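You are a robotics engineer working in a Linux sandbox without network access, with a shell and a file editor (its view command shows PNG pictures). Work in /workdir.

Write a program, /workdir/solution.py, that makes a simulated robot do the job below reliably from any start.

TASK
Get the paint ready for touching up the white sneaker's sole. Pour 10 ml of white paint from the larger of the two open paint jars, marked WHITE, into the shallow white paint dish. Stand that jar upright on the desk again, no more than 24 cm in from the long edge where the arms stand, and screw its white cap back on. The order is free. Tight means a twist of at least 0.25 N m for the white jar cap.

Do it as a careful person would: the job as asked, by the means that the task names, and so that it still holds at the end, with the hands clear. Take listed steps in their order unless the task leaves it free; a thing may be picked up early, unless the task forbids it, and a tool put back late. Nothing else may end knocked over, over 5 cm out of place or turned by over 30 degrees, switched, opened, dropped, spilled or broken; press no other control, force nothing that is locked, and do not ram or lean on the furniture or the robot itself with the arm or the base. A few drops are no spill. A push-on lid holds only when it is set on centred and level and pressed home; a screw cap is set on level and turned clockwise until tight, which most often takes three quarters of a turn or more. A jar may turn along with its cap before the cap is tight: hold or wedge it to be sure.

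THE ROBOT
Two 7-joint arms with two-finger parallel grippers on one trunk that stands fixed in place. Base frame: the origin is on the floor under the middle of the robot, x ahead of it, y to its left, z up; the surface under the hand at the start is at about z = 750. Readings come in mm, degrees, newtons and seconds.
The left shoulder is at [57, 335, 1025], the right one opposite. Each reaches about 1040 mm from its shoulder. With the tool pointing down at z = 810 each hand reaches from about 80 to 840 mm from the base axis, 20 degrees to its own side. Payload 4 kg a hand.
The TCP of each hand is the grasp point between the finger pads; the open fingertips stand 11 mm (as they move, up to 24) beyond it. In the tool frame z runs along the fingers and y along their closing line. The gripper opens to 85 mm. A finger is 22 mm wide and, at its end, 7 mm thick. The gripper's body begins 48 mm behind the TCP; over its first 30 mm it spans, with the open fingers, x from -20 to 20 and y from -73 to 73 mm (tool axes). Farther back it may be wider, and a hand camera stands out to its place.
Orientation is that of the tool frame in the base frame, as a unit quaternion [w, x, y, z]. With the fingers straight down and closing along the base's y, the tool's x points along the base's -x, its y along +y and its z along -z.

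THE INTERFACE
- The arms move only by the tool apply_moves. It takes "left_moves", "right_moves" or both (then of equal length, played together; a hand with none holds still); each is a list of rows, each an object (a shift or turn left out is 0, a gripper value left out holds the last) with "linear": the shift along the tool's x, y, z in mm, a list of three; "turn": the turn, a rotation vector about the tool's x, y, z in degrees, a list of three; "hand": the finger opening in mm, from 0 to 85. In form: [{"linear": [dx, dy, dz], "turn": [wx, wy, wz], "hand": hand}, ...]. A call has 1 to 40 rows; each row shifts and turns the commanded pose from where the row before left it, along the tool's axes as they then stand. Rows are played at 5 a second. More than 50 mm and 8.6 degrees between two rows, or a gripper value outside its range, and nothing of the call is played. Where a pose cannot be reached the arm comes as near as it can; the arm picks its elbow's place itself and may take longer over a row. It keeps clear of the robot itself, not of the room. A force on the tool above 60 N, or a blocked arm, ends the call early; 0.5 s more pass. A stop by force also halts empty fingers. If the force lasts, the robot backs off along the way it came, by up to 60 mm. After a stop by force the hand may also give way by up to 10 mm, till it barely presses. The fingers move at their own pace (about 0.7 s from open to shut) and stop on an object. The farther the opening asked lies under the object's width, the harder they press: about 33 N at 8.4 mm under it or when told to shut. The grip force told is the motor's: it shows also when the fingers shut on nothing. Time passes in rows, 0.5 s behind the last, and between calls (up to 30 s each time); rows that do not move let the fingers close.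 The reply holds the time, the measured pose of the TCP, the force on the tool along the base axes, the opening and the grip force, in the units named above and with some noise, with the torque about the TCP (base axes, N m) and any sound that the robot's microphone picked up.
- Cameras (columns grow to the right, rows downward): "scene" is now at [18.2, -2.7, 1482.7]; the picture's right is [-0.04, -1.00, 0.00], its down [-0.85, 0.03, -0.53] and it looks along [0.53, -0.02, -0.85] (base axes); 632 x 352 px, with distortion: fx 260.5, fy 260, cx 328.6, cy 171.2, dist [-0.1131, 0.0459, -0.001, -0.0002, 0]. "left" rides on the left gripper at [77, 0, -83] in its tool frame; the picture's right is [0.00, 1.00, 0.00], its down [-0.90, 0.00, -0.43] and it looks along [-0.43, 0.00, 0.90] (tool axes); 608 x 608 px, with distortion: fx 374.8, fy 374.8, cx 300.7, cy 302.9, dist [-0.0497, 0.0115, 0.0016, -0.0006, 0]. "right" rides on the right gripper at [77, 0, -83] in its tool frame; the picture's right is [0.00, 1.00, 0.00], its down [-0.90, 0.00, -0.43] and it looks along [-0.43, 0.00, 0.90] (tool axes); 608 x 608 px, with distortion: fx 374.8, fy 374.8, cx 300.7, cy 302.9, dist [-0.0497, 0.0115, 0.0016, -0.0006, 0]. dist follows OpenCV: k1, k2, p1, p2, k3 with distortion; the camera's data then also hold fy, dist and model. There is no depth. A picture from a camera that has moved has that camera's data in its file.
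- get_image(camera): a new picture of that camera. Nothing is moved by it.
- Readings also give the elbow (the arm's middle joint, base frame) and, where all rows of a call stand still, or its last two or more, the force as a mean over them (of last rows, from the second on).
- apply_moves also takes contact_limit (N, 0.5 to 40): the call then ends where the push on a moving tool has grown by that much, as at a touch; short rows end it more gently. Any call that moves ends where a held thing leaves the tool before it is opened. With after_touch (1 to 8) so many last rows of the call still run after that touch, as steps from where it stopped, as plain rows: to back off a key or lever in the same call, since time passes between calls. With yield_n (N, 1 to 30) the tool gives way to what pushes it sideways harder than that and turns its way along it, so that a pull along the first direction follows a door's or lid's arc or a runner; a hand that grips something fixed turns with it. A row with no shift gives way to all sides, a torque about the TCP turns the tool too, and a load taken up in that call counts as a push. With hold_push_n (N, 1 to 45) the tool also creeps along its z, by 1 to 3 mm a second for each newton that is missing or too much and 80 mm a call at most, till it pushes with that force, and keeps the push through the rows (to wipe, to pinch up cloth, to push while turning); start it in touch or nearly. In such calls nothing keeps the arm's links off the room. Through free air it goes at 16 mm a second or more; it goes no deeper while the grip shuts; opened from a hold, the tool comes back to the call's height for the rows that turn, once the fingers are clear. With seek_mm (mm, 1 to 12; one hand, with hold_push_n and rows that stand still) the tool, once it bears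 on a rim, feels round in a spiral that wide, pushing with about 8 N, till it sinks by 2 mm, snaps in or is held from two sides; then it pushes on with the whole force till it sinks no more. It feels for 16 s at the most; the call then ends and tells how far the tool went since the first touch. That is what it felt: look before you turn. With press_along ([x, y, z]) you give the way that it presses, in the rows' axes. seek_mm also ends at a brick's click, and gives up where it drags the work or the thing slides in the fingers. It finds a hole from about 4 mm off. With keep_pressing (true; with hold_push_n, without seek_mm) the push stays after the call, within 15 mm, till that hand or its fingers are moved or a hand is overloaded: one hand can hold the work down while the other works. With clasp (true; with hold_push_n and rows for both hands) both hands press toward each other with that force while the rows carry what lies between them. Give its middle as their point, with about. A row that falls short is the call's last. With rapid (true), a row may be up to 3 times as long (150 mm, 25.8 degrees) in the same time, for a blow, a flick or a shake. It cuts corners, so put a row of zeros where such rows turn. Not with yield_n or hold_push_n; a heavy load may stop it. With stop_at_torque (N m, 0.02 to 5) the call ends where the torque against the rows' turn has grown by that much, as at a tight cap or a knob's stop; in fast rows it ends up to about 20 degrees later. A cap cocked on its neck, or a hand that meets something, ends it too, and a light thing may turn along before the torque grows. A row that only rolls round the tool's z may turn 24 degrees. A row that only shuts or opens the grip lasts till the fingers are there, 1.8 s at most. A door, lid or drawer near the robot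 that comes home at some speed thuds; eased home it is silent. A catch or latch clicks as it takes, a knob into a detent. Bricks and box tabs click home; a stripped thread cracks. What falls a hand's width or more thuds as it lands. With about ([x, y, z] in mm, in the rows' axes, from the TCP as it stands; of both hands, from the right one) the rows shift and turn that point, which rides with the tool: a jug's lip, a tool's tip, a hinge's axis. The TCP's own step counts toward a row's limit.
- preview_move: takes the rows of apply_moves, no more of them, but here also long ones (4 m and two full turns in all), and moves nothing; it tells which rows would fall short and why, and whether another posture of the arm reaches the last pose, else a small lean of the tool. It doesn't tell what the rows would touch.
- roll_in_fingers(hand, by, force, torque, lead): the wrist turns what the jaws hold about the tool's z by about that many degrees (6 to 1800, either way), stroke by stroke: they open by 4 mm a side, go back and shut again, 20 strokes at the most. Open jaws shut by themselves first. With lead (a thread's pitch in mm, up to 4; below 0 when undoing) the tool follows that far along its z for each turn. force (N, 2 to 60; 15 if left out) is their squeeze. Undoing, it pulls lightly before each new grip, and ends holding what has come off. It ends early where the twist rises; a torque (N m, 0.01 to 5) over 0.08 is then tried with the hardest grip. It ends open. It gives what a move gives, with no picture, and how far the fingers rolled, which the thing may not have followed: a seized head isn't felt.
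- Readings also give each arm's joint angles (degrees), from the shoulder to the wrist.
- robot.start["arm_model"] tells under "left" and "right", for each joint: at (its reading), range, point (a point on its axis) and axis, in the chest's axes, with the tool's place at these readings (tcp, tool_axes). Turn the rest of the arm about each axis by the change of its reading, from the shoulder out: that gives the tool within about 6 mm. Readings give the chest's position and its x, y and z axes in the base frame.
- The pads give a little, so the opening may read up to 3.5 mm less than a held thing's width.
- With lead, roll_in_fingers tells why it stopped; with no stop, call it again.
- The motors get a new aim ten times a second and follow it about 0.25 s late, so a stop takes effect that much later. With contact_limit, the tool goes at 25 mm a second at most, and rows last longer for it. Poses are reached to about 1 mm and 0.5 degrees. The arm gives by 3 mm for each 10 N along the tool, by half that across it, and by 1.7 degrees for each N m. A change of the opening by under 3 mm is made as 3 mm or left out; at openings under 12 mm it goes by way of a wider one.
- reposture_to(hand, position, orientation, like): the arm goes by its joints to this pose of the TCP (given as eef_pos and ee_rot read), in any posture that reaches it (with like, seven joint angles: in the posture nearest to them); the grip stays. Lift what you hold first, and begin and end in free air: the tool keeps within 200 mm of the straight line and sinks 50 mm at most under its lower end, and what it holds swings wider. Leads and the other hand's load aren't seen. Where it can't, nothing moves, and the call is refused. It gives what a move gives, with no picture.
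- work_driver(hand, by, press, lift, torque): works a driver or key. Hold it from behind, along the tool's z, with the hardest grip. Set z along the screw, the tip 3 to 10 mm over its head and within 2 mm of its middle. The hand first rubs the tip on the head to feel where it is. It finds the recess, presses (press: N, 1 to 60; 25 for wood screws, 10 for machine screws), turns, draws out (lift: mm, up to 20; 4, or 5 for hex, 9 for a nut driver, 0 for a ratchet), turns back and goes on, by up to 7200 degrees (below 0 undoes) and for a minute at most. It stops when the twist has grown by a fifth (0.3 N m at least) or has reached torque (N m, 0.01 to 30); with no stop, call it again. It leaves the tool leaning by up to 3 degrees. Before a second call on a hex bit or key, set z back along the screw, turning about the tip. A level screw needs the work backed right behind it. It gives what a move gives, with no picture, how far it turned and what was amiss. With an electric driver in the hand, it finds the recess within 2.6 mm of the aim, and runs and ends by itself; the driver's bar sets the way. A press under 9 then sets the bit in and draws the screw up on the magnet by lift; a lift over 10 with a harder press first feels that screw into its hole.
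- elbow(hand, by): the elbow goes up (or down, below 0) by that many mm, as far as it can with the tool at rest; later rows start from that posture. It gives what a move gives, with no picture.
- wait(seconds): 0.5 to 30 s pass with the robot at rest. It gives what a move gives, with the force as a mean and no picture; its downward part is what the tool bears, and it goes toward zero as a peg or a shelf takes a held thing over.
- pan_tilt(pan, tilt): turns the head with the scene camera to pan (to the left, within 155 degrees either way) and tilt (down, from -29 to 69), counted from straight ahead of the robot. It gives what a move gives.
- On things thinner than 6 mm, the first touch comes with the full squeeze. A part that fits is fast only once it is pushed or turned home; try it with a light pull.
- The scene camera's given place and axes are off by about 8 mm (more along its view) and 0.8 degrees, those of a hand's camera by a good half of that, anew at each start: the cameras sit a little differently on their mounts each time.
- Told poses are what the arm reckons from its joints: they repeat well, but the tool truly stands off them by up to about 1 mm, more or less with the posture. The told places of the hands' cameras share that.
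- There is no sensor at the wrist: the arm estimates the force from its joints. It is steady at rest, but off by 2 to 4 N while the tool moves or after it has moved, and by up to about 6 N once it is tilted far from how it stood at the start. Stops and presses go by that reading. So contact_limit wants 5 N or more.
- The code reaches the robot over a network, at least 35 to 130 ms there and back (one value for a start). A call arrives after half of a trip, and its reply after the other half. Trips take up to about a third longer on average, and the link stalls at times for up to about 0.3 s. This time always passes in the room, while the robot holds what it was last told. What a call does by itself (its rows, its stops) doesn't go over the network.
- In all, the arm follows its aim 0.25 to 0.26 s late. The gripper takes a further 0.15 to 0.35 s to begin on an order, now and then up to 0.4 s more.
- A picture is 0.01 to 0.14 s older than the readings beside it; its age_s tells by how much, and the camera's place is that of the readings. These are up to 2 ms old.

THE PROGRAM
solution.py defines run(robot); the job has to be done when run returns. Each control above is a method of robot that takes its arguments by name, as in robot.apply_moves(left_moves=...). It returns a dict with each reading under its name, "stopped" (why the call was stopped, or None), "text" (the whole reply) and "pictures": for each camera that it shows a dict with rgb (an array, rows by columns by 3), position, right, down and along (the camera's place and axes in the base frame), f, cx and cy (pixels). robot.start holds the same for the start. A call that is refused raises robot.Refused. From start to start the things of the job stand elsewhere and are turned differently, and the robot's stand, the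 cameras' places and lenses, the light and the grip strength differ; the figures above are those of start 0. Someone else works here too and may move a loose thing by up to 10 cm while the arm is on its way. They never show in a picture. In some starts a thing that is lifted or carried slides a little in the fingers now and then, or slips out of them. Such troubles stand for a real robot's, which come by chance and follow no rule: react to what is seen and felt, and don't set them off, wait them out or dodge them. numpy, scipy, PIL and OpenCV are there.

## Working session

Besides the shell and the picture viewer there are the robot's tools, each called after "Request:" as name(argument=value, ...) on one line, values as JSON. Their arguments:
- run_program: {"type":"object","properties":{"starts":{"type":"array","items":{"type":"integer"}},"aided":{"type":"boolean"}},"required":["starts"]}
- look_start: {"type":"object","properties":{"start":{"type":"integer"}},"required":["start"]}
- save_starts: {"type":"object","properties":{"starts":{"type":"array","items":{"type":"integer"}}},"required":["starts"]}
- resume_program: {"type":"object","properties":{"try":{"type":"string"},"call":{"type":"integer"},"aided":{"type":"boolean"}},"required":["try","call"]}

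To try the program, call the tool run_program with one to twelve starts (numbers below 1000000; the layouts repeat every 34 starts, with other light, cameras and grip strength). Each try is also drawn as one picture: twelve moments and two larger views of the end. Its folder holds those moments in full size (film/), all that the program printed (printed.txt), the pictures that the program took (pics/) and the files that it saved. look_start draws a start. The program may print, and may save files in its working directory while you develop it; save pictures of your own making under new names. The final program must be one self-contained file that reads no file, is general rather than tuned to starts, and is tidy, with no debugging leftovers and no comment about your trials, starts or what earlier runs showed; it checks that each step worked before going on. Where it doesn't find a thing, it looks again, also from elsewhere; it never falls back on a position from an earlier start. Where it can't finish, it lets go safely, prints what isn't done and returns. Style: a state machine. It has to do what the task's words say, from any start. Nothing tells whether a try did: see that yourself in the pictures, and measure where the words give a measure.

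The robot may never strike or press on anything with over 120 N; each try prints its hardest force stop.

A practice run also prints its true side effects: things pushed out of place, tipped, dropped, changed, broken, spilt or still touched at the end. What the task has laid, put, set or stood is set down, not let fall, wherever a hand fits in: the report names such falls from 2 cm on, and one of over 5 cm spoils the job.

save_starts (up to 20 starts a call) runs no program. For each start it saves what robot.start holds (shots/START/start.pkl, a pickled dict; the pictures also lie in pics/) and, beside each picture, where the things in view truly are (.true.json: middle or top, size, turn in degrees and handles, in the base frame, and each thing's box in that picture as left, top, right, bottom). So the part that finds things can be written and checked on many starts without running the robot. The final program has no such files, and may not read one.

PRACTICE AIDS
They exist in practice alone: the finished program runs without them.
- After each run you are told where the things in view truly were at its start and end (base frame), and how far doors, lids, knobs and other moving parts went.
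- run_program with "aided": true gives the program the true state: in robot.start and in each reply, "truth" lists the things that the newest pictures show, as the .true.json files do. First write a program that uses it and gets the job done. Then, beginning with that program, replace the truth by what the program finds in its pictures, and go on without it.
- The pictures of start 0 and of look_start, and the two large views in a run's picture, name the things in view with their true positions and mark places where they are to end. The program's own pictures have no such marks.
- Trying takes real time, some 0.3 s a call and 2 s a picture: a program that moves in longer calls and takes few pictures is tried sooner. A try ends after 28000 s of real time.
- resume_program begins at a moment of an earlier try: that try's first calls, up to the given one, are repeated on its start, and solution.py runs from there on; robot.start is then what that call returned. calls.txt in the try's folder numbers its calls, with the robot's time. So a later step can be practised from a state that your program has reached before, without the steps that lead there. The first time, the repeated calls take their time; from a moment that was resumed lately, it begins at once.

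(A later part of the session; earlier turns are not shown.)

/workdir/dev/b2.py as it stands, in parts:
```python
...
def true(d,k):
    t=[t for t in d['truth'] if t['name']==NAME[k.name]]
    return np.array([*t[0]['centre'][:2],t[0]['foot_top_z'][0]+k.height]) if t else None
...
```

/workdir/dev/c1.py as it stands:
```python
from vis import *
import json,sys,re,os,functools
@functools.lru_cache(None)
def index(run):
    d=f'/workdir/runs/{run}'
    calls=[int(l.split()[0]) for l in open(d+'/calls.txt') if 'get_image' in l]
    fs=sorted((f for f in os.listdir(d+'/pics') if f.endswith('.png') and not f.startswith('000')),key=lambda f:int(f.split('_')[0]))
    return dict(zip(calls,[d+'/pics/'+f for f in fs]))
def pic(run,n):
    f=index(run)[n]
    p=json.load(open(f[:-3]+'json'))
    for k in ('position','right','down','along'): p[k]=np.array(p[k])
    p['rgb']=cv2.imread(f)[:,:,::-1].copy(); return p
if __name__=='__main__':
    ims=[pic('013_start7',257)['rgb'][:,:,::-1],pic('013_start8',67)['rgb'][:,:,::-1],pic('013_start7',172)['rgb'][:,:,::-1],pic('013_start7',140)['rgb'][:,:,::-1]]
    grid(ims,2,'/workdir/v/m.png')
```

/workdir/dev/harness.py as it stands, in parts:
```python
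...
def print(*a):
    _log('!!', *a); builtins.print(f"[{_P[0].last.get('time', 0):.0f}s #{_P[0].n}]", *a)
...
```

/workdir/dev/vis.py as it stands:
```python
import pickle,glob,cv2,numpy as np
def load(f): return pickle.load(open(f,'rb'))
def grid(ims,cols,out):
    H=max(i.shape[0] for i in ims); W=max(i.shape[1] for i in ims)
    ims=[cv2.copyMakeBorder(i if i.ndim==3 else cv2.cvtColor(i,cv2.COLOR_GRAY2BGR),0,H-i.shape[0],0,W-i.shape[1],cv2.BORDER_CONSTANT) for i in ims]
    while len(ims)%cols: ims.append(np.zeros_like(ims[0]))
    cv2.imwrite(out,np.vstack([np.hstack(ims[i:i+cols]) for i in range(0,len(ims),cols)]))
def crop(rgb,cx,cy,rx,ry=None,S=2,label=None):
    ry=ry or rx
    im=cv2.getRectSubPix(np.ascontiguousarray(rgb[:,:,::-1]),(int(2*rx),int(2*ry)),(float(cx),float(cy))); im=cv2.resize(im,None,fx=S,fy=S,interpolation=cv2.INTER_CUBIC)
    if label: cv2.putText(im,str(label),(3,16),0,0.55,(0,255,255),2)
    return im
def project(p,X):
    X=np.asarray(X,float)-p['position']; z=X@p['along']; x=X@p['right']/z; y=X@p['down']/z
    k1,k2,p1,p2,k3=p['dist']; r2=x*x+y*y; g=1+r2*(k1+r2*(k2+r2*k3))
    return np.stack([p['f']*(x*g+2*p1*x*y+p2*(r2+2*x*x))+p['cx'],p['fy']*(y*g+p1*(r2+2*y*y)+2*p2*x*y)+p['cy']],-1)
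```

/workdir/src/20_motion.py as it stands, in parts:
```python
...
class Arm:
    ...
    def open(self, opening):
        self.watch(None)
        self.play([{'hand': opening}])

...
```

```bash
cd /workdir && cat src/40_job.py | head -520
```

```text
# ---------------------------------------------------------------- the job

class State(enum.Enum):
    CALIBRATE = enum.auto()
    FIND_SCALE = enum.auto()
    SURVEY = enum.auto()
    DISH_TO_SCALE = enum.auto()
    POUR = enum.auto()
    STAND_JAR = enum.auto()
    DISH_HOME = enum.auto()
    FETCH_CAP = enum.auto()
    CLOSE_JAR = enum.auto()
    DONE = enum.auto()


POUR_HEADING = -100.0   # from here the camera sees the display past the fingers
REST_TILT = 22.0        # no paint runs out at this tilt of the jar
STROKE = (-62.0, -118.0)    # headings between which the right hand clears the left
TIGHT = 0.42            # N m: the twist asked for, and the uncertainty of the readings
LEAST_TURN = 150.0      # a cap that stops after a smaller turn sits askew
ATTEMPTS = 16           # how often a step is begun before the job is given up
VIEWPOINTS = ((0, 0, 0), (-15, 40, -50), (50, -60, -10))    # shifts of a repeated look
PARK = Pose(np.array([330.0, 480.0, 1020.0]), -90.0, 90.0)  # where the left hand waits
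READY = Pose(np.array([450.0, -200.0, 1050.0]), -90.0, 90.0)    # where the right arm unwinds


def stroke(first, last):
    """Rows that roll a hand that points down from one heading to another."""
    return [{'turn': [0.0, 0.0, (first - last) / 8]}] * 8


class Job:
    """What is known of the desk, and one method for each state."""

    def __init__(self, robot):
        self.rig = Rig(robot)
        self.right, self.left = Arm(self.rig, 'right'), Arm(self.rig, 'left')
        self.mount = np.zeros(6)    # correction of the right camera's place
        self.looks = 0              # looks in vain since the last thing was found and taken
        self.plan = self.display = None
        self.tops = {}              # top centre of each kind, as last seen
        self.load = self.inside = self.pitch = None     # what the right hand holds, and how
        self.way_back = []          # poses that lead the load back to the bare desk
        self.left_way_back = []
        self.home, self.dish_turn = None, 0.0
        self.tare = self.grams = None
        self.tilt, self.cap_turn = REST_TILT + 10.0, 0.0
        self.poured = self.dish_back = self.covered = self.tight = False

    # ---- looking

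    def view(self):
        return View(self.rig.picture('right'), self.mount)

    def look_down(self, at, pitch=90.0):
        """A picture from high over the desk, from elsewhere if the last look failed."""
        pose = Pose(at + VIEWPOINTS[self.looks % len(VIEWPOINTS)], -90.0, pitch)
        self.right.travel(self.right.within_reach(pose), opening=85.0)
        return self.view()

    def unwind(self):
        """Bring the right arm back to the posture with the elbow high."""
        try:
            self.right.travel(READY)
        except Trouble:
            if self.right.pose.at[2] < TRAVEL - 15.0:
                raise
        self.right.reposture(READY, like=(0, 20, -30, 85, 10, 75, -115))

    def scan(self):
        """(view, middle of what it covers) along the strip, and of the scale once it is known."""
        if self.display:
            platform = self.display.at + 85.0 * self.display.axes[0]
            middle = self.plan.edge + 155.0
            places = [(middle, y) for y in np.linspace(225.0, platform[1] + 50.0, 7)]
            places.append((platform[0], platform[1] + 20.0))
        else:
            places = [(380.0, y) for y in np.linspace(225.0, -375.0, 5)]
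        self.unwind()
        return [(self.look_down(np.array([x, y + 7.0, 1010.0])), np.array([x, y, DESK]))
                for x, y in reversed(places)]

    def level(self, place):
        """Height of what a thing at `place` stands on."""
        if self.display:
            behind, beside = self.display.axes @ (place - self.display.at)
            if -30.0 < behind < 200.0 and abs(beside) < 85.0:
                return SCALE
        return DESK

    def best(self, kind, scan, dish=None):
        """(rank, top centre, view) of the best `kind` in a scan. Paint in `dish` is no cap."""
        found = [(-np.inf, None, None)]
        for view, middle in scan:
            for level in {DESK, self.level(middle)}:
                for score, top in spots(view, kind, middle, (190, 105), level):
                    beyond = max(0.0, top[0] - self.plan.edge - STRIP) if level == DESK else 0.0
                    if self.level(top) == level and (dish is None or apart(top, dish) > 40.0):
                        found.append((score - 0.003 * beyond, top, view))
        return max(found, key=lambda each: each[0])

    def check(self, kind, within):
        """Make sure from close by that `kind` is still `within` of where it was seen."""
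        view = self.view()
        top = spot_near(view, kind, self.tops[kind])
        if top is None or apart(top, self.tops[kind]) > within:
            self.looks += 1
            raise Trouble(f'the {kind.name} is not where it was seen')
        return view, top

    def sight(self, kind, within=15.0):
        """Measure from close by where `kind` is."""
        view, top = self.check(kind, within)
        self.tops[kind] = fit_rim(view, kind, top)

    def others(self, *kinds):
        return [(kind, top) for kind, top in self.tops.items() if kind not in kinds]

    # ---- taking, carrying and putting down

    def take(self, kind, pose):
        """Grip `kind` in `pose`, corrected by a close look and checked by a closer one."""
        expected = self.tops[kind]
        self.right.travel(pose.shifted(70.0 * UP), opening=kind.opening, still=1)
        self.sight(kind)
        pose = pose.shifted(self.tops[kind] - expected)
        hover = pose.at_height(self.tops[kind][2] + tip_reach(kind.opening) + 11.0)
        self.right.move(hover)
        self.right.settle(hover)
        self.check(kind, 4.0)
        if self.right.push(pose, step=5.0, contact_limit=8.0):
            raise Trouble(f'the fingers met something on the way to the {kind.name}')
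        self.right.grasp(kind)
        self.right.watch(kind)
        self.load, self.pitch, self.looks = kind, pose.pitch, 0
        self.inside = self.right.axes.T @ (self.tops[kind] - self.right.pose.at) * (1.0, 0.0, 1.0)

    def holding(self, place, foot, heading):
        """The pose that holds the load upright over `place`, its foot at the height `foot`."""
        top = np.array([*place[:2], foot + self.load.height])
        return Pose(top, heading, self.pitch).bringing(self.inside, top)

    def lane(self, pose):
        """Poses from the low route up to `pose`, which lies over the scale."""
        gate = (self.plan.edge + 150.0, pose.at[1])
        return [self.holding(gate, DESK + LIFT, pose.heading),
                pose.shifted([self.plan.edge + 210.0 - pose.at[0], 0.0, 0.0]), pose]

    def lift(self):
        """Lift the load, and bring it out to the strip if it stood on the scale."""
        up = self.right.pose.shifted(LIFT * UP)
        if self.level(self.tops[self.load]) == SCALE:
            self.way_back = self.lane(up)[::-1]
        self.right.move(up, step=9.0)
        self.come_back()

    def carry(self, goal):
        """Carry the load low along the strip, round the other things."""
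        way = self.plan.route(self.right.pose, goal, self.load, self.others(self.load))
        self.right.move(*way, step=30.0, still=1)

    def go_in(self, poses):
        """Follow `poses` to where the load cannot simply be put down."""
        self.way_back = poses[::-1]
        self.right.move(*poses, step=25.0, turn=6.0)

    def come_back(self):
        poses, self.way_back = self.way_back, []
        if poses:
            self.right.move(*poses, step=25.0, turn=6.0)

    def put_down(self):
        """Lower the load until it stands, let go and draw the hand up."""
        kind, pose = self.load, self.right.pose
        top = pose.at + pose.axes @ self.inside
        top[2] = self.level(top) + kind.height
        self.right.watch(None)
        self.right.push(pose.bringing(self.inside, top - 2.0 * UP), step=2.5, contact_limit=6.0)
        self.tops[kind], self.way_back = top, []
        self.let_go()

    def let_go(self):
        opening = self.load.opening if self.load else float(np.clip(self.right.opening, 64.0, 85.0))
        self.load = None
        self.right.open(opening)
        self.right.move(self.right.pose.shifted(70.0 * UP), step=25.0)

    def move_dish(self, place, turn=None):
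        """Take the dish to `place`, keeping count of how far it has been turned."""
        take, leave = self.plan.transfer(DISH, self.tops[DISH], place, self.others(DISH), turn)
        self.take(DISH, take)
        if self.home is None:
            self.home = self.tops[DISH]
        try:
            self.lift()
            goal = self.holding(place, self.level(place) + LIFT, leave.heading)
            if self.level(place) == SCALE:
                self.carry(self.lane(goal)[0])
                self.go_in(self.lane(goal))
            else:
                self.carry(goal)
        finally:
            self.dish_turn += self.right.pose.heading - take.heading
        self.put_down()

    def recover(self):
        """Put down whatever is held, and take both hands clear."""
        def unload():
            if self.load:
                self.right.pause(3)
                if self.right.has(self.load):
                    if self.load is not DISH or apart(self.right.pose.at, self.pan()) > 30.0:
                        self.come_back()
                    self.put_down()

        def rise():
            if self.right.pose.at[2] < TRAVEL - 5.0:
                self.let_go()
                self.right.move(self.right.above(self.right.pose))

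        self.right.watch(None)
        for step in (self.release_jar, unload, rise):
            try:
                step()
            except Trouble as trouble:
                print(f'While getting clear: {trouble}')
        self.load, self.way_back = None, []

    # ---- states: getting to know the desk

    def calibrate(self):
        """Find the desk's edge, and the camera's true place from several looks at the cap."""
        self.mount = np.zeros(6)
        self.left.reposture(PARK, like=(-50, 16, -40, 105, 12, 66, 100))
        scan = self.scan()
        self.looks += 1
        self.plan = Planner(self.right, find_edge([view for view, _ in scan]))
        _, top, view = self.best(CAP, scan, self.best(DISH, scan)[1])
        if top is None:
            raise Trouble('the cap was not found')
        sightings = [(view, fit_rim(view, CAP, top, np.eye(3)))]
        for heading, ahead in ((-90.0, 45.0), (0.0, 0.0), (90.0, 45.0)):
            pose = Pose(top, heading, 90.0).bringing(np.array([ahead, 0.0, 70.0]), top)
            go = self.right.move if len(sightings) > 1 else self.right.travel
            go(pose, still=1)
            view = self.view()
            seen = spot_near(view, CAP, top, rises=range(-9, 10, 3))
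            if seen is None:
                raise Trouble('the cap is not where it was seen')
            sightings.append((view, fit_rim(view, CAP, seen, np.eye(3))))
        self.mount, worst = calibrate(sightings, DESK + CAP.height)
        if worst > 1.5:
            raise Trouble('the looks at the cap do not agree')
        self.plan.edge = find_edge([View(view.picture, self.mount) for view, _ in scan])
        self.looks = 0
        return State.FIND_SCALE

    def find_scale(self):
        """Look along the back of the strip for the scale's display."""
        for y in np.arange(-630.0, 200.0, 150.0):
            view = self.look_down(np.array([self.plan.edge + 200.0, y, 1020.0]), pitch=80.0)
            near = np.array([self.plan.edge + 300.0, view.position[1], SCALE])
            self.display = read_display(view, near, (120, 150), range(-30, 31, 3))
            if self.display:
                self.plan.lane = self.display.at[1]
                return State.SURVEY
        self.looks += 1
        raise Trouble('the scale was not found')

    def survey(self):
        """See where everything is now, and choose what to do next."""
        scan = self.scan()
        dish = self.best(DISH, scan)[1]
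        if self.covered and not self.tight:
            self.covered = self.best(LID, scan, dish)[0] > self.best(CAP, scan, dish)[0]
        kinds = (LID,) if self.covered else (JAR, CAP)
        found = {DISH: dish, **{kind: self.best(kind, scan, dish)[1] for kind in kinds}}
        missing = [kind.name for kind, top in found.items() if top is None]
        if missing:
            self.looks += 1
            raise Trouble(f'not found: {", ".join(missing)}')
        self.tops = found
        if not self.poured:
            return State.POUR if apart(found[DISH], self.pan()) < 10.0 else State.DISH_TO_SCALE
        if not self.covered and self.room(found[JAR]) < 0.0:
            return State.STAND_JAR
        if not self.dish_back:
            return State.DISH_HOME
        if not self.tight:
            return State.CLOSE_JAR if self.covered else State.FETCH_CAP
        within = found[LID][0] + LID.radius < self.plan.edge + STRIP
        return State.DONE if within else State.STAND_JAR

    # ---- states: measuring out the paint

    def pan(self):
        """Where the dish's top is to be on the scale: behind and beside the display."""
        return self.display.at + (82.0, 50.0) @ self.display.axes + DISH.height * UP

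    def dish_to_scale(self):
        self.move_dish(self.pan())
        return State.SURVEY

    def tilted(self, tilt):
        """The pose that tilts the jar by `tilt`, its lip over the dish and its foot clear."""
        dish, ahead = self.tops[DISH], toward(POUR_HEADING)
        upright = tool_axes(POUR_HEADING, self.pitch)
        lip = self.inside - upright.T @ ((JAR.radius - 2.0) * ahead)
        foot = self.inside - upright.T @ (JAR.radius * ahead + JAR.height * UP)
        pose = Pose(dish, POUR_HEADING, self.pitch - tilt).bringing(lip, dish - 9.0 * ahead)
        return pose.at_height(dish[2] + 15.0 - (pose.axes @ foot)[2])

    def weigh(self, tilt, least, most):
        """Hold the jar at `tilt` and read the scale; ease it back if that makes no sense."""
        for held in (tilt, tilt, max(tilt - 25.0, REST_TILT), REST_TILT, REST_TILT + 4.0):
            self.right.move(self.tilted(held), turn=5.0, still=5)
            shown = read_display(self.view(), self.display.at, (10, 14), [self.display.heading])
            if shown and least <= shown.grams <= most:
                return shown.grams
        raise Trouble('the scale shows no sensible weight')

    def dose(self):
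        """Tilt the jar on, a little each time the paint stops running, until enough is out."""
        if self.tare is None:
            weights = [self.weigh(REST_TILT + more, 5, 80) for more in range(0, 10, 2)]
            self.tare = self.grams = int(np.median(weights))
        tilt = REST_TILT
        while True:
            before = self.grams
            self.grams = self.weigh(tilt, before - 1, before + 8)
            missing = self.tare + DOSE - self.grams
            if missing < 1.0:
                if tilt == REST_TILT:
                    return
                tilt = REST_TILT
                continue
            if tilt > REST_TILT and self.grams <= before:
                self.tilt += 4.0 if missing > 8.0 else 2.0 if missing > 4.0 else 1.0
            if self.tilt > 90.0:
                raise Trouble('no more paint runs out')
            tilt = self.tilt

    def pour(self):
        self.take(JAR, self.plan.grip_for(JAR, self.tops[JAR], self.others(JAR), POUR_HEADING))
        self.lift()
        way = self.lane(self.tilted(REST_TILT).shifted(-28.0 * toward(POUR_HEADING)))
        self.carry(way[0])
        self.go_in(way)
        self.sight(DISH)
        self.way_back = self.lane(self.tilted(REST_TILT))[::-1]
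        self.dose()
        self.poured = True
        self.come_back()
        return State.STAND_JAR

    # ---- states: clearing up

    def room(self, top):
        """By how much a jar at `top` has the room that both hands need to close it."""
        depth = top[0] - self.plan.edge
        dish = self.tops[DISH] if self.dish_back else self.home
        return min(depth - 45.0, 165.0 - depth, top[1] - 45.0, 250.0 - top[1],
                   apart(top, dish) - 110.0, apart(top, self.tops.get(CAP, dish)) - 80.0,
                   max(top[1] - dish[1] - 70.0, abs(top[0] - dish[0]) - 125.0))

    def stand_jar(self):
        """Stand the jar where it can be closed."""
        kind = LID if self.covered else JAR
        places = [np.array([self.plan.edge + depth, y, DESK + kind.height])
                  for y in range(60, 240, 10) for depth in (110, 90, 130, 70, 145)]
        place = max(places, key=lambda top: min(self.room(top), 22.0))
        things = self.others(kind)
        leave = self.plan.grip_for(kind, place, things, -60.0)
        if not self.load:
            self.take(kind, self.plan.grip_for(kind, self.tops[kind], things, leave.heading))
            self.lift()
        self.carry(self.holding(place, DESK + LIFT, leave.heading))
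        self.put_down()
        return State.SURVEY

    def dish_home(self):
        """Put the dish back as it stood, or as near to that as there is room."""
        def misfit(place):
            gaps = [apart(place, top) - kind.radius for kind, top in self.others(DISH)]
            return apart(place, self.home) + 5.0 * max(0.0, DISH.radius + 10.0 - min(gaps))

        places = sheet(self.home, (30, 30), 10.0).reshape(-1, 3)
        self.move_dish(min(places, key=misfit), turn=-self.dish_turn)
        self.sight(DISH, within=30.0)
        self.dish_back = True
        return State.SURVEY

    # ---- states: closing the jar

    def fetch_cap(self):
        """Bring the cap beside the jar, take a close look at the jar and hold the cap over it."""
        heading = STROKE[0]
        self.take(CAP, self.plan.grip_for(CAP, self.tops[CAP], self.others(CAP), heading))
        self.lift()
        beside = self.holding(self.tops[JAR] - 65.0 * toward(heading), DESK + LIFT, heading)
        self.carry(beside)
        self.sight(JAR)
        over = self.holding(self.tops[JAR], DESK + JAR.height + 6.0, heading)
        self.tops[LID] = self.tops[JAR] + (LID.height - JAR.height) * UP
        self.covered, self.cap_turn = True, 0.0
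        self.go_in([beside, beside.at_height(over.at[2]), over])
        return State.CLOSE_JAR

    def steady_jar(self):
        """Take the jar low down with the left hand, from the side."""
        ahead = toward(PARK.heading)
        hold = Pose(self.tops[LID] - 12.0 * ahead, PARK.heading, 22.0).at_height(DESK + 22.0)
        back = hold.shifted(25.0 * UP - 70.0 * ahead)
        high = back.shifted(110.0 * UP - 40.0 * ahead)._replace(pitch=45.0)
        self.left_way_back = [back, high, PARK]
        self.left.move(high, back, opening=70.0)
        if self.left.push(hold, step=5.0, contact_limit=12.0):
            raise Trouble('the left hand met something on the way to the jar')
        self.left.settle(hold)
        self.left.grasp(JAR)

    def release_jar(self):
        poses, self.left_way_back = self.left_way_back, []
        if poses:
            self.left.open(70.0)
            self.left.move(poses[0], step=15.0)
            self.left.move(*poses[1:])

    def seat_cap(self):
        """Lower the cap onto the neck, and feel for the neck if the cap lands on the rim."""
        seated = self.holding(self.tops[LID], DESK + LID.height - self.load.height, STROKE[0])
        self.right.watch(None)
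        if self.load is CAP:
            self.right.settle(seated.at_height(self.right.pose.at[2]))
        self.right.push(seated.shifted(-3.0 * UP), step=1.5, contact_limit=5.0)
        if self.right.pose.at[2] > seated.at[2] + 3.5:
            self.right.play([{}] * 3, hold_push_n=8.0, seek_mm=4.0)
        if self.right.pose.at[2] > seated.at[2] + 3.5 or not self.right.has(CAP):
            raise Trouble('the cap does not go over the neck')
        self.load, self.way_back = None, []

    def regrip(self, pose):
        """Let go of the cap, swing round to `pose` and grip it again."""
        self.right.open(52.0)
        over = pose.shifted(5.0 * UP)
        self.right.move(over._replace(heading=self.right.pose.heading), over, pose, step=3.0)
        self.right.settle(pose, within=0.8)
        self.right.grasp(CAP)

    def turn_cap(self, rows, **options):
        before = self.right.pose.heading
        stopped = self.right.play(rows, **options)
        self.cap_turn += before - self.right.pose.heading
        if not self.left.has(JAR):
            raise Trouble('the jar slipped in the left hand')
        return stopped

    def twist(self):
        """The torque between cap and jar, as the mean of what the two arms feel."""
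        return (self.right.read('ft_torque')[2] - self.left.read('ft_torque')[2]) / 2

    def bears_twist(self):
        """Turn on in small steps; tell whether the cap stands well over the twist asked for."""
        slack = self.twist()
        for _ in range(int(STROKE[0] - STROKE[1]) // 4):
            self.turn_cap([{'turn': [0.0, 0.0, 2.0]}] * 2 + [{}] * 2)
            if self.twist() - slack > TIGHT:
                return True
        return False

    def screw_on(self, start):
        """Turn the cap, stroke by stroke from `start`, until it bears the twist."""
        for _ in range(10):
            if self.turn_cap(stroke(*STROKE), hold_push_n=5.0, stop_at_torque=TIGHT):
                self.regrip(start)
                if self.bears_twist():
                    return
            self.regrip(start)
        raise Trouble('the cap does not get tight')

    def screw_off(self, start):
        """Turn the cap back until it lies loose on the neck."""
        for _ in range(int(self.cap_turn / (STROKE[0] - STROKE[1])) + 2):
            self.regrip(start._replace(heading=STROKE[1]))
            self.turn_cap(stroke(*STROKE[::-1]), hold_push_n=2.0)
        self.cap_turn = 0.0

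    def close_jar(self):
        """Hold the jar, seat the cap and screw it on."""
        grip = grip_pose(LID, self.tops[LID], STROKE[0], 90.0)
        if not self.load:
            self.take(LID, grip)
        self.steady_jar()
        self.seat_cap()
        # The seated cap shows where the neck is only across the pads: along them it can slide.
        closing = grip.axes[:, 1]
        start = grip.shifted(closing * (closing @ (self.right.pose.at - grip.at)))
        if apart(start.at, self.right.pose.at) > 2.0:
            self.regrip(start)
        self.screw_on(start)
        if self.cap_turn < LEAST_TURN:
            self.screw_off(start)
            raise Trouble('the cap jammed early, so it sat askew')
        self.tight = True
        self.let_go()
        self.release_jar()
        return State.SURVEY

    def undone(self):
        """What is left to do, in words."""
        steps = (('pouring 10 ml of paint into the dish', self.poured),
                 ('putting the dish back', self.dish_back or self.home is None),
                 ('screwing the cap on tight', self.tight),
                 ('seeing the shut jar stand near the edge', False))
        return [step for step, done in steps if not done]


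def run(robot):
```

```bash
cd /workdir && sed -n 518,545p src/40_job.py; cat src/30_vision.py; cat runs/033_start517/printed.txt | head -30; sed -n 280,305p runs/033_start517/calls.txt | cut -c1-260
```

```text
def run(robot):
    job = Job(robot)
    steps = {State.CALIBRATE: job.calibrate, State.FIND_SCALE: job.find_scale,
             State.SURVEY: job.survey, State.DISH_TO_SCALE: job.dish_to_scale,
             State.POUR: job.pour, State.STAND_JAR: job.stand_jar,
             State.DISH_HOME: job.dish_home, State.FETCH_CAP: job.fetch_cap,
             State.CLOSE_JAR: job.close_jar}
    state, visits = State.CALIBRATE, collections.Counter()
    while state is not State.DONE:
        visits[state] += 1
        if visits[state] > (4 * ATTEMPTS if state is State.SURVEY else ATTEMPTS):
            job.recover()
            print('Not done:', '; '.join(job.undone()))
            return
        try:
            state = steps[state]()
        except Trouble as trouble:
            print(f'{state.name}: {trouble}')
            job.recover()
            if state is State.POUR and not job.poured:
                state = State.FIND_SCALE
            elif job.display:
                state = State.SURVEY
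    print(f'Done: {job.grams - job.tare} g of paint are in the dish, and the jar is shut tight.')


# ---------------------------------------------------------------- seeing

def sheet(centre, half, step, heading=0.0):
    """Level grid of points around `centre`, whose rows follow each other along `heading`."""
    a, b = (np.arange(-round(h / step), round(h / step) + 1) * step for h in half)
    return centre + a[:, None, None] * toward(heading) + b[None, :, None] * toward(heading + 90.0)


class View:
    """A picture. `mount` corrects the camera's told place (3 shifts, 3 turns)."""

    def __init__(self, picture, mount):
        self.picture = picture
        told = np.array([picture[axis] for axis in ('right', 'down', 'along')], float)
        self.position = picture['position'] + mount[:3] @ told
        self.axes = Rotation.from_rotvec(mount[3:], degrees=True).as_matrix() @ told

    def rgb(self):
        return np.asarray(self.picture['rgb'], np.float32)

    def shade(self):
        """Logarithm of the brightness, whose steps hardly depend on the light."""
        return cv2.GaussianBlur(np.log(self.rgb.mean(2) + 10.0), (0, 0), 0.6)

    def local(self, points):
        return (points - self.position) @ self.axes.T

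    def sample(self, image, points):
        """What `image` shows at a grid of points; NaN outside the picture."""
        lens, local = self.picture, self.local(points)
        x, y = (np.clip(local[..., i] / np.maximum(local[..., 2], 1.0), -1.5, 1.5) for i in (0, 1))
        k1, k2, p1, p2, k3 = lens['dist']
        r2 = x * x + y * y
        gain = 1.0 + r2 * (k1 + r2 * (k2 + r2 * k3))
        u = lens['f'] * (x * gain + 2 * p1 * x * y + p2 * (r2 + 2 * x * x)) + lens['cx']
        v = lens['fy'] * (y * gain + 2 * p2 * x * y + p1 * (r2 + 2 * y * y)) + lens['cy']
        return cv2.remap(image, u.astype(np.float32), v.astype(np.float32), cv2.INTER_LINEAR,
                         borderValue=(np.nan,) * 3)

    def cast(self, points, height):
        """Where the lines of sight through `points` pass `height`."""
        rays = points - self.position
        return self.position + rays * (height - self.position[2]) / rays[..., 2:]


def softened(field, floor):
    """Vectors along the first axis, cut to about unit length unless fainter than `floor`."""
    field = np.nan_to_num(field)
    return field / np.sqrt((field ** 2).sum(0) + floor ** 2)


def doubled(field):
    """Plane vectors with their angles doubled, so that opposite ones become alike."""
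    x, y = field
    return x * x - y * y, 2 * x * y


def rim_scores(view, kind, centre, half, close):
    """How well each point within `half` of `centre` does as the top centre of `kind`.

    From `close` by, the hand may shade a rim darker than the desk, so its outline counts too.
    """
    margin = int(kind.radius) + 6
    points = sheet(centre, np.add(half, margin), 1.0)
    offsets = np.mgrid[-margin:margin + 1, -margin:margin + 1]
    distance = np.hypot(*offsets) + 1e-6
    outward = offsets / distance

    def ring(radius, width=0.6):
        band = np.exp(-0.5 * ((distance - radius) / width) ** 2)
        return band / band.sum()

    def match(field, band, pattern):
        return sum(cv2.filter2D(f, -1, band * p) for f, p in zip(field, pattern))

    shade = cv2.GaussianBlur(view.shade, (0, 0), 0.4 * view.picture['f'] / view.local(centre)[2])
    shade = cv2.GaussianBlur(view.sample(shade, points), (3, 3), 0.5)
    slope = softened(np.gradient(shade), 0.012)
    scores = match(slope, sum(weight * ring(radius) for radius, weight in kind.edges), outward)
    if kind.ridge:
        xx, xy, yy = (cv2.Sobel(shade, -1, n, 2 - n) / 4 for n in range(3))
        xx, xy, yy = softened([xx, np.sqrt(2) * xy, yy], 0.02)
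        crest = match((yy - xx, -np.sqrt(2) * xy), ring(kind.rim), doubled(outward))
        scores += kind.ridge * (crest - scores)
    else:       # a closed top is plain inside its edge, and does not fade out as glare does
        inside = distance < kind.radius - 4.0
        scores -= 0.8 * cv2.filter2D((slope ** 2).sum(0), -1, inside / inside.sum())
        scores -= np.maximum(0.0, -0.3 - match(slope, ring(kind.radius + 4.0), outward))
    if close:
        scores = 0.4 * scores + 0.6 * match(doubled(slope), ring(kind.rim, 0.9), doubled(outward))
    return scores[margin:-margin, margin:-margin], points[margin:-margin, margin:-margin]


def is_white(view, kind, top):
    """Whether the thing at `top` has a bright rim and the colour of the desk around it."""
    circle = toward(np.arange(0.0, 360.0, 10.0))[None]
    inner, rim, around = (np.log(np.nanmedian(view.sample(view.rgb, points), (0, 1)) + 10.0)
                          for points in (sheet(top, (0.7 * kind.radius,) * 2, 2.0),
                                         top + (kind.radius - 2.0) * circle,
                                         sheet(top, (90, 90), 9.0)))
    return np.ptp(inner - around) < 0.2 and np.mean(rim - around) > -0.7


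def spots(view, kind, centre, half, level, close=False):
    """(score, top centre) of each `kind` that stands on `level` within `half` of `centre`."""
    centre = np.array([*centre[:2], level + kind.height])
    scores, points = rim_scores(view, kind, centre, half, close)
    found = []
    while scores.max() >= (0.33 if close else kind.score):
        best = np.unravel_index(scores.argmax(), scores.shape)
        if is_white(view, kind, points[best]):
            found.append((scores[best], points[best]))
        scores[apart(points, points[best]) < kind.radius] = -1.0
    return found


def spot_near(view, kind, top, rises=(0.0,)):
    """Top centre of the `kind` that a close look shows near `top`, or None."""
    found = [each for rise in rises
             for each in spots(view, kind, top, (30, 30), top[2] - kind.height + rise, close=True)]
    return max(found, key=lambda each: each[0], default=(0.0, None))[1]


def fit_rim(view, kind, top, shifts=np.eye(3)[:2]):
    """Refine the top centre of `kind` along the directions `shifts`."""
    spokes = toward(np.arange(0.0, 360.0, 4.0))

    def misses(change):
        centre = top + change @ shifts
        miss = apart(view.cast(rim, centre[2]), centre) - kind.rim
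        return np.r_[weights * miss, 0.01 * change]

    for reach in (2.5, 1.5, 1.0):
        tries = np.linspace(-reach, reach, 41)
        response = 0.0
        for edge, weight in kind.edges:
            radii = (edge + tries)[:, None, None]
            inner, outer = (view.sample(view.shade, top + (radii + side) * spokes)
                            for side in (-0.5, 0.5))
            step = np.nan_to_num(outer - inner)
            response = response + weight * np.sign(step) * np.log1p(np.abs(step) / 0.03)
        rim = top + (kind.rim + tries[response.argmax(0)])[:, None] * spokes
        weights = np.clip(response.max(0) / 0.5, 0.0, 1.0)
        fit = optimize.least_squares(misses, np.zeros(len(shifts)), loss='cauchy', f_scale=0.3)
        top = top + fit.x @ shifts
    return top


def calibrate(sightings, height):
    """Camera mount and worst miss, from (view, seen top) pairs of one thing's top at `height`."""
    def misses(unknown):
        top = np.array([*unknown[6:], height])
        rows = []
        for view, seen in sightings:
            seen = view.local(seen)
            ray = seen / np.linalg.norm(seen)
            miss = View(view.picture, unknown[:6]).local(top) - seen
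            rows.append(miss - ray * (miss @ ray) * (1.0 - min(1.0, (120.0 / seen[2]) ** 2)))
        return np.r_[np.ravel(rows), unknown[:6] / (8.0, 8.0, 10.0, 1.0, 1.0, 1.0)]

    fit = optimize.least_squares(misses, np.r_[np.zeros(6), sightings[-1][1][:2]])
    return fit.x[:6], np.abs(fit.fun[:-6]).max()


def find_edge(views):
    """Where, along x, the desk begins: at the farthest strong step up in brightness."""
    rows = []
    for view in views:
        points = sheet(np.array([250.0, view.position[1], DESK]), (110, 220), 1.0)
        shade = view.sample(view.shade, points)
        rows.append(np.nan_to_num(np.minimum(shade[4:] - shade[:-4], 0.5)).mean(1))
    steps = np.mean(rows, 0)
    if steps.max() < 0.15:
        raise Trouble('the edge of the desk was not found')
    return points[np.flatnonzero(steps > 0.5 * steps.max())[-1], 0, 0]
DISH_TO_SCALE: the dish slipped in the fingers
DISH_TO_SCALE: the dish is not where it was seen
POUR: the jar slipped in the fingers
POUR: the jar slipped in the fingers
POUR: the jar slipped in the fingers
POUR: the jar slipped in the fingers
SURVEY: not found: jar
SURVEY: not found: jar
SURVEY: not found: jar
SURVEY: not found: jar
SURVEY: not found: jar
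SURVEY: not found: jar
SURVEY: not found: jar
SURVEY: not found: jar
SURVEY: not found: jar
SURVEY: not found: jar
SURVEY: not found: jar
SURVEY: not found: jar
SURVEY: not found: jar
SURVEY: not found: jar
SURVEY: not found: jar
SURVEY: not found: jar
SURVEY: not found: jar
SURVEY: not found: jar
SURVEY: not found: jar
SURVEY: not found: jar
SURVEY: not found: jar
SURVEY: not found: jar
SURVEY: not found: jar
SURVEY: not found: jar
280 368.9 s apply_moves
281 369.0 s get_image
282 370.4 s apply_moves
283 370.4 s get_image
284 371.7 s apply_moves
285 371.8 s get_image
286 373.3 s apply_moves
287 373.4 s get_image
288 380.6 s apply_moves
289 380.6 s get_image
290 381.4 s apply_moves
291 382.1 s apply_moves
292 382.9 s apply_moves
293 382.9 s get_image
294 385.3 s apply_moves
295 387.3 s apply_moves
296 388.4 s apply_moves
297 389.4 s apply_moves
298 391.4 s apply_moves
299 392.5 s apply_moves
300 393.9 s apply_moves
301 395.0 s apply_moves
302 395.7 s apply_moves
303 397.0 s apply_moves
304 397.1 s get_image
305 402.3 s apply_moves
```

```bash
cd /workdir && cat dev/t8.py; ls runs/033_start517 runs/033_start517/film; ls runs | tail -15
```

```text
from c1 import *
END={411:((288,174),(370,-387)),413:((273,222),(282,-257)),416:((277,219),(382,-357)),425:((316,71),(383,-129)),427:((281,221),(354,-221)),428:((326,168),(358,-194)),430:((326,219),(423,32)),432:((279,170),(273,-41)),434:((332,215),(401,-10)),436:((274,220),(274,-185)),438:((278,170),(272,-273)),440:((333,220),(259,-169))}
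ims=[]
for s,(j,d) in END.items():
    run=f'030_start{s}'; P=[pic(run,n) for n in sorted(index(run))[-8:]]
    for X,aim in ((np.array([*j,780.]),130),(np.array([*d,770.]),0)):
        p=min(P,key=lambda p:np.linalg.norm(np.array(project(p,X))-(304,270)))
        u=project(p,X); ims.append(crop(p['rgb'],u[0],u[1],75,S=1.6,label=s))
grid(ims,6,'../v/m.png')
runs/033_start517:
calls.txt
film
film.png
pics
printed.txt
solution.py

runs/033_start517/film:
00_0s.png
01_52s.png
02_91s.png
03_167s.png
04_244s.png
05_381s.png
06_528s.png
07_766s.png
08_899s.png
09_1108s.png
10_1295s.png
11_1577s.png
030_start440
031_start411
032_start411
033_start513
033_start514
033_start517
033_start519
033_start528
033_start531
033_start533
033_start535
033_start537
033_start539
033_start541
033_start543
```

```bash
cd /workdir && for f in runs/*/printed.txt; do n=$(grep -c -i slipped $f); if [ $n -gt 0 ]; then echo "$(dirname $f | xargs basename): $(grep -i slipped $f | cut -c1-60 | sed 's/ slipped in the fingers//; s/: the /:/' | tr '\n' ';' | cut -c1-260)"; fi; done; ls runs | wc -l; ls dev
```

```text
013_start12: [73s #43] DISH_TO_SCALE:dish;[234s #179] STAND_JAR:jar;[278s #212] DISH_HOME:dish;
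013_start24: [113s #72] DISH_TO_SCALE:dish;[155s #101] DISH_TO_SCALE:dish;[313s #224] STAND_JAR:jar;[358s #255] DISH_HOME:dish;
013_start33: [179s #131] STAND_JAR:jar;[223s #163] DISH_HOME:dish;
013_start7: [89s #63] DISH_TO_SCALE:dish;[129s #90] DISH_TO_SCALE:dish;[209s #147] POUR:jar;[303s #232] POUR:jar;
014_start3: [69s #44] DISH_TO_SCALE:dish;[107s #73] DISH_TO_SCALE:dish;[199s #137] POUR:jar;[248s #175] POUR:jar;[296s #209] POUR:jar;
014_start7: [72s #45] DISH_TO_SCALE:dish;[230s #174] POUR:jar;[275s #206] STAND_JAR:jar;
020_start10: [133s #81] POUR:jar;
021_start210: [80s #48] DISH_TO_SCALE:dish;[245s #169] POUR:jar;[317s #213] STAND_JAR:jar;
021_start215: [84s #47] DISH_TO_SCALE:dish;[123s #77] DISH_TO_SCALE:dish;[344s #231] DISH_HOME:dish;
021_start218: [105s #75] DISH_TO_SCALE:dish;[238s #177] POUR:jar;[325s #235] STAND_JAR:jar;[370s #268] DISH_HOME:dish;[461s #335] FETCH_CAP:cap;
021_start220: [159s #104] POUR:jar;[221s #153] POUR:jar;[275s #192] POUR:jar;[371s #275] POUR:jar;[420s #310] STAND_JAR:jar;[471s #346] DISH_HOME:dish;
022_start222: POUR:jar;POUR:jar;POUR:jar;STAND_JAR:jar;DISH_HOME:dish;FETCH_CAP:cap;
022_start223: DISH_TO_SCALE:dish;DISH_TO_SCALE:dish;POUR:jar;POUR:jar;
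022_start224: DISH_TO_SCALE:dish;DISH_TO_SCALE:dish;POUR:jar;POUR:jar;STAND_JAR:jar;DISH_HOME:dish;
022_start226: POUR:jar;STAND_JAR:jar;FETCH_CAP:cap;
022_start227: POUR:jar;STAND_JAR:jar;DISH_HOME:dish;DISH_HOME:dish;
022_start229: POUR:jar;POUR:jar;POUR:jar;
022_start230: DISH_TO_SCALE:dish;POUR:jar;POUR:jar;FETCH_CAP:cap;
022_start231: POUR:jar;
022_start232: POUR:jar;POUR:jar;POUR:jar;POUR:jar;DISH_HOME:dish;
022_start233: DISH_TO_SCALE:dish;DISH_TO_SCALE:dish;POUR:jar;POUR:jar;STAND_JAR:jar;
024_start234: DISH_TO_SCALE:dish;STAND_JAR:jar;
024_start237: DISH_TO_SCALE:dish;POUR:jar;DISH_HOME:dish;
024_start238: DISH_TO_SCALE:dish;
024_start245: DISH_TO_SCALE:dish;POUR:jar;POUR:jar;STAND_JAR:jar;FETCH_CAP:cap;
024_start247: DISH_TO_SCALE:dish;
025_start237: [79s #49] DISH_TO_SCALE:dish;[129s #85] DISH_TO_SCALE:dish;[213s #145] POUR:jar;[319s #237] POUR:jar;[435s #311] DISH_HOME:dish;
025_start247: [86s #48] DISH_TO_SCALE:dish;[180s #114] POUR:jar;
028_start306: DISH_TO_SCALE:dish;STAND_JAR:jar;FETCH_CAP:cap;
028_start307: DISH_TO_SCALE:dish;
028_start318: DISH_TO_SCALE:dish;DISH_TO_SCALE:dish;POUR:jar;POUR:jar;POUR:jar;POUR:jar;POUR:jar;
028_start322: DISH_TO_SCALE:dish;
028_start339: DISH_TO_SCALE:dish;DISH_TO_SCALE:dish;POUR:jar;POUR:jar;STAND_JAR:jar;
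029_start306: the dish;
030_start411: DISH_TO_SCALE:dish;STAND_JAR:jar;DISH_HOME:dish;
030_start413: POUR:jar;POUR:jar;POUR:jar;
030_start416: DISH_TO_SCALE:dish;STAND_JAR:jar;
030_start428: DISH_TO_SCALE:dish;POUR:jar;STAND_JAR:jar;
030_start430: DISH_TO_SCALE:dish;STAND_JAR:jar;
030_start434: POUR:jar;POUR:jar;STAND_JAR:jar;DISH_HOME:dish;
030_start438: STAND_JAR:jar;DISH_HOME:dish;DISH_HOME:dish;
030_start440: FETCH_CAP:cap;
033_start517: DISH_TO_SCALE:dish;POUR:jar;POUR:jar;POUR:jar;POUR:jar;
033_start519: POUR:jar;STAND_JAR:jar;DISH_HOME:dish;DISH_HOME:dish;
033_start533: DISH_TO_SCALE:dish;DISH_TO_SCALE:dish;POUR:jar;POUR:jar;POUR:jar;FETCH_CAP:cap;
119
a1.py
a2.py
a3.py
a4.py
a5.py
a6.py
a7.py
a8.py
aligned.pkl
b1.py
b10.py
b11.py
b12.py
b13.py
b14.py
b2.py
b3.py
b4.py
b5.py
b6.py
b7.py
b8.py
b9.py
c1.py
c2.py
c3.py
c4.py
c5.py
c6.py
c7.py
e.py
e1.py
e2.py
e3.py
e4.py
e5.py
e6.py
e7.py
ed.py
exp_cap.py
exp_density.py
exp_reweigh.py
glyphs.pkl
harness.py
jr.py
k1.py
k2.py
k3.py
kin.py
labels.pkl
lib0.py
mock.py
mounts.pkl
p7.py
see0.py
sol.py
solution_022.py
solution_028.py
solution_030.py
solution_032.py
src_021
src_v0
t1.py
t10.py
t11.py
t12.py
t13.py
t14.py
t15.py
t16.py
t2.py
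t3.py
t4.py
t5.py
t6.py
t7.py
t8.py
t9.py
vis.py
```

```bash
cd /workdir && awk '{print}' runs/033_start517/calls.txt | sed -n 95,305p | awk '{printf "%s:%s:%s ", $1,$2,substr($4,1,3)} END{print ""}' | sed 's/:app//g; s/:get/P/g; s/:rep/R/g'
```

```text
95:135.9 96:135.9P 97:137.7 98:139.3 99:140.5 100:144.6 101:147.2 102:149.5 103:150.7 104:151.9 105:157.2 106:159.1R 107:162.1 108:162.2P 109:163.8 110:163.8P 111:165.2 112:165.2P 113:167.3 114:167.4P 115:168.7 116:168.8P 117:170.2 118:170.2P 119:171.5 120:171.6P 121:173.7 122:173.8P 123:177.5 124:177.6P 125:178.6 126:180.1 127:180.8 128:180.8P 129:183.2 130:185.1 131:186.2 132:191.2 133:192.3 134:194.7 135:196.5 136:197.7 137:198.4 138:199.7 139:200.8 140:201.9 141:202.0P 142:206.1 143:208.1R 144:212.0 145:212.0P 146:214.4 147:214.5P 148:216.6 149:216.6P 150:218.0 151:218.0P 152:219.4 153:219.4P 154:220.8 155:220.8P 156:222.2 157:222.2P 158:223.8 159:223.8P 160:230.0 161:230.1P 162:230.8 163:231.6 164:232.3 165:232.4P 166:234.7 167:236.6 168:237.7 169:238.7 170:241.7 171:241.7P 172:244.2 173:244.3P 174:246.0 175:246.1P 176:247.8 177:247.9P 178:249.6 179:249.7P 180:251.4 181:251.5P 182:253.4 183:253.5P 184:256.2 185:256.2P 186:258.0 187:258.0P 188:259.8 189:259.9P 190:261.6 191:261.6P 192:263.4 193:263.5P 194:265.3 195:265.3P 196:267.1 197:267.1P 198:268.9 199:268.9P 200:270.9 201:271.0P 202:272.7 203:272.8P 204:274.6 205:274.6P 206:276.4 207:276.4P 208:278.1 209:278.2P 210:280.0 211:280.0P 212:281.8 213:281.8P 214:283.6 215:283.6P 216:285.4 217:285.4P 218:287.2 219:287.2P 220:289.0 221:289.2P 222:290.9 223:291.1P 224:294.1 225:295.2 226:298.0 227:300.4 228:301.6 229:302.7 230:303.4 231:304.6 232:305.7 233:306.8 234:306.9P 235:312.0 236:313.6R 237:317.4 238:317.4P 239:319.1 240:319.1P 241:321.2 242:321.3P 243:322.8 244:322.8P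 245:324.2 246:324.2P 247:325.6 248:325.6P 249:327.0 250:327.0P 251:328.4 252:328.4P 253:335.8 254:335.9P 255:336.6 256:336.7P 257:339.1 258:340.9 259:342.1 260:343.0 261:344.1 262:345.4 263:346.5 264:347.6 265:348.4 266:349.7 267:350.6 268:351.9 269:351.9P 270:357.2 271:359.0R 272:362.0 273:362.0P 274:363.8 275:363.9P 276:365.4 277:365.4P 278:366.8 279:366.8P 280:368.9 281:369.0P 282:370.4 283:370.4P 284:371.7 285:371.8P 286:373.3 287:373.4P 288:380.6 289:380.6P 290:381.4 291:382.1 292:382.9 293:382.9P 294:385.3 295:387.3 296:388.4 297:389.4 298:391.4 299:392.5 300:393.9 301:395.0 302:395.7 303:397.0 304:397.1P 305:402.3 
```

```bash
cd /workdir && ls shots | tr '\n' ' '; echo; ls shots/0 shots/0/pics; python3 - <<'E'
import json,glob
f=sorted(glob.glob('/workdir/shots/0/**/*scene*.true.json',recursive=True))[0]
d=json.load(open(f))
print(type(d), (list(d.keys()) if isinstance(d,dict) else len(d)))
for t in (d if isinstance(d,list) else d.get('things',d)):
    print(json.dumps(t)[:300])
E
cat dev/c1.py | head -50
```

```text
0 1 10 100 101 102 103 104 105 106 107 108 109 11 110 111 112 113 114 115 116 117 118 119 12 13 14 15 16 17 18 19 2 20 21 22 23 24 25 26 27 28 29 3 30 31 32 33 4 5 6 7 8 9 
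shots/0:
pics
start.pkl

shots/0/pics:
000_left.json
000_left.png
000_left.true.json
000_right.json
000_right.png
000_right.true.json
000_scene.json
000_scene.png
000_scene.true.json
<class 'dict'> ['time_s', 'things']
{"name": "white paint jar", "centre": [301.0, 43.0, 771.0], "size": [42.0, 42.0, 42.0], "yaw": -163.0, "tilt": 0, "foot_top_z": [750.0, 792.0], "box": [301, 213, 316, 231]}
{"name": "white paint dish", "centre": [396.0, -76.0, 764.0], "size": [72.0, 70.0, 29.0], "yaw": -131.0, "tilt": 0, "foot_top_z": [750.0, 779.0], "box": [336, 181, 359, 202]}
{"name": "bare desk edge", "top": [380.0, -25.0, 750.0], "size": [240.0, 1720.0], "yaw": 180.0}
{"name": "black jar cap", "centre": [536.0, 272.0, 789.0], "size": [44.0, 43.0, 12.0], "yaw": -90.0, "tilt": 0, "foot_top_z": [783.0, 795.0], "box": [235, 149, 247, 162]}
{"name": "yellow jar cap", "centre": [534.0, 196.0, 789.0], "size": [44.0, 43.0, 12.0], "yaw": -90.0, "tilt": 0, "foot_top_z": [783.0, 795.0], "box": [257, 149, 270, 161]}
{"name": "black paint jar", "centre": [536.0, 272.0, 771.0], "size": [42.0, 42.0, 42.0], "yaw": -90.0, "tilt": 0, "foot_top_z": [750.0, 792.0], "box": [236, 155, 250, 167]}
{"name": "red jar cap", "centre": [597.0, 216.0, 789.0], "size": [44.0, 43.0, 12.0], "yaw": -90.0, "tilt": 0, "foot_top_z": [783.0, 795.0], "box": [253, 135, 266, 147]}
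{"name": "yellow paint jar", "centre": [534.0, 196.0, 771.0], "size": [42.0, 42.0, 42.0], "yaw": -90.0, "tilt": 0, "foot_top_z": [750.0, 792.0], "box": [259, 156, 272, 167]}
{"name": "red paint jar", "centre": [597.0, 216.0, 771.0], "size": [42.0, 42.0, 42.0], "yaw": -90.0, "tilt": 0, "foot_top_z": [750.0, 792.0], "box": [254, 141, 268, 152]}
{"name": "white jar cap", "centre": [380.0, 180.0, 756.0], "size": [44.0, 43.0, 12.0], "yaw": 180.0, "tilt": 0, "foot_top_z": [750.0, 762.0], "box": [258, 194, 273, 208]}
{"name": "green jar cap", "centre": [660.0, 228.0, 789.0], "size": [44.0, 43.0, 12.0], "yaw": -90.0, "tilt": 0, "foot_top_z": [783.0, 795.0], "box": [252, 122, 265, 133]}
{"name": "rinsing cup", "centre": [546.0, -213.0, 793.0], "size": [68.0, 66.0, 85.0], "yaw": 180.0, "tilt": 0, "foot_top_z": [750.0, 835.0], "box": [375, 133, 398, 162]}
{"name": "yellow paint brush", "centre": [534.0, -369.0, 837.0], "size": [190.0, 7.0, 7.0], "yaw": -178.0, "tilt": 58, "foot_top_z": [755.0, 920.0], "box": [434, 138, 450, 143]}
{"name": "red paint brush", "centre": [534.0, -382.0, 838.0], "size": [190.0, 13.0, 7.0], "yaw": 179.0, "tilt": 58, "foot_top_z": [755.0, 920.0]}
{"name": "green paint jar", "centre": [660.0, 228.0, 771.0], "size": [42.0, 42.0, 42.0], "yaw": -90.0, "tilt": 0, "foot_top_z": [750.0, 792.0], "box": [254, 129, 266, 137]}
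{"name": "wax dauber", "centre": [542.0, -292.0, 785.0], "size": [32.0, 32.0, 70.0], "yaw": 180.0, "tilt": 0, "foot_top_z": [750.0, 820.0], "box": [401, 142, 413, 160]}
from vis import *
import json,sys,re,os,functools
@functools.lru_cache(None)
def index(run):
    d=f'/workdir/runs/{run}'
    calls=[int(l.split()[0]) for l in open(d+'/calls.txt') if 'get_image' in l]
    fs=sorted((f for f in os.listdir(d+'/pics') if f.endswith('.png') and not f.startswith('000')),key=lambda f:int(f.split('_')[0]))
    return dict(zip(calls,[d+'/pics/'+f for f in fs]))
def pic(run,n):
    f=index(run)[n]
    p=json.load(open(f[:-3]+'json'))
    for k in ('position','right','down','along'): p[k]=np.array(p[k])
    p['rgb']=cv2.imread(f)[:,:,::-1].copy(); return p
if __name__=='__main__':
    ims=[pic('013_start7',257)['rgb'][:,:,::-1],pic('013_start8',67)['rgb'][:,:,::-1],pic('013_start7',172)['rgb'][:,:,::-1],pic('013_start7',140)['rgb'][:,:,::-1]]
    grid(ims,2,'/workdir/v/m.png')
```

View /workdir/runs/033_start517/film/06_528s.png

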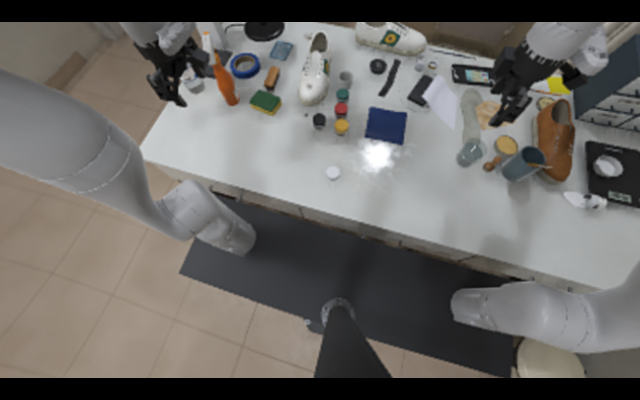

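```bash
cd /workdir/dev && cat vis.py | head -60; python3 - <<'E'
from c1 import *
run='033_start517'
I=index(run)
for n in (171,173,175,223,304,308,310):
    if n in I:
        p=pic(run,n); print(n,p['position'].round(),p['along'].round(2))
ims=[pic(run,n)['rgb'][:,:,::-1] for n in (171,223,308,310)]
grid(ims,2,'/workdir/v/m.png')
E
```

```text
import pickle,glob,cv2,numpy as np
def load(f): return pickle.load(open(f,'rb'))
def grid(ims,cols,out):
    H=max(i.shape[0] for i in ims); W=max(i.shape[1] for i in ims)
    ims=[cv2.copyMakeBorder(i if i.ndim==3 else cv2.cvtColor(i,cv2.COLOR_GRAY2BGR),0,H-i.shape[0],0,W-i.shape[1],cv2.BORDER_CONSTANT) for i in ims]
    while len(ims)%cols: ims.append(np.zeros_like(ims[0]))
    cv2.imwrite(out,np.vstack([np.hstack(ims[i:i+cols]) for i in range(0,len(ims),cols)]))
def crop(rgb,cx,cy,rx,ry=None,S=2,label=None):
    ry=ry or rx
    im=cv2.getRectSubPix(np.ascontiguousarray(rgb[:,:,::-1]),(int(2*rx),int(2*ry)),(float(cx),float(cy))); im=cv2.resize(im,None,fx=S,fy=S,interpolation=cv2.INTER_CUBIC)
    if label: cv2.putText(im,str(label),(3,16),0,0.55,(0,255,255),2)
    return im
def project(p,X):
    X=np.asarray(X,float)-p['position']; z=X@p['along']; x=X@p['right']/z; y=X@p['down']/z
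    k1,k2,p1,p2,k3=p['dist']; r2=x*x+y*y; g=1+r2*(k1+r2*(k2+r2*k3))
    return np.stack([p['f']*(x*g+2*p1*x*y+p2*(r2+2*x*x))+p['cx'],p['fy']*(y*g+p1*(r2+2*y*y)+2*p2*x*y)+p['cy']],-1)
171 [ 583. -754.  936.] [ 0.05  0.31 -0.95]
173 [ 575. -783.  936.] [ 0.06  0.31 -0.95]
175 [ 576. -781.  939.] [ 0.05  0.28 -0.96]
223 [ 586. -720.  956.] [-0.05 -0.28 -0.96]
304 [ 408. -691. 1116.] [-0.    0.26 -0.97]
308 [ 578. -794. 1091.] [-0.    0.43 -0.9 ]
310 [ 363. -771. 1092.] [ 0.    0.43 -0.9 ]
```

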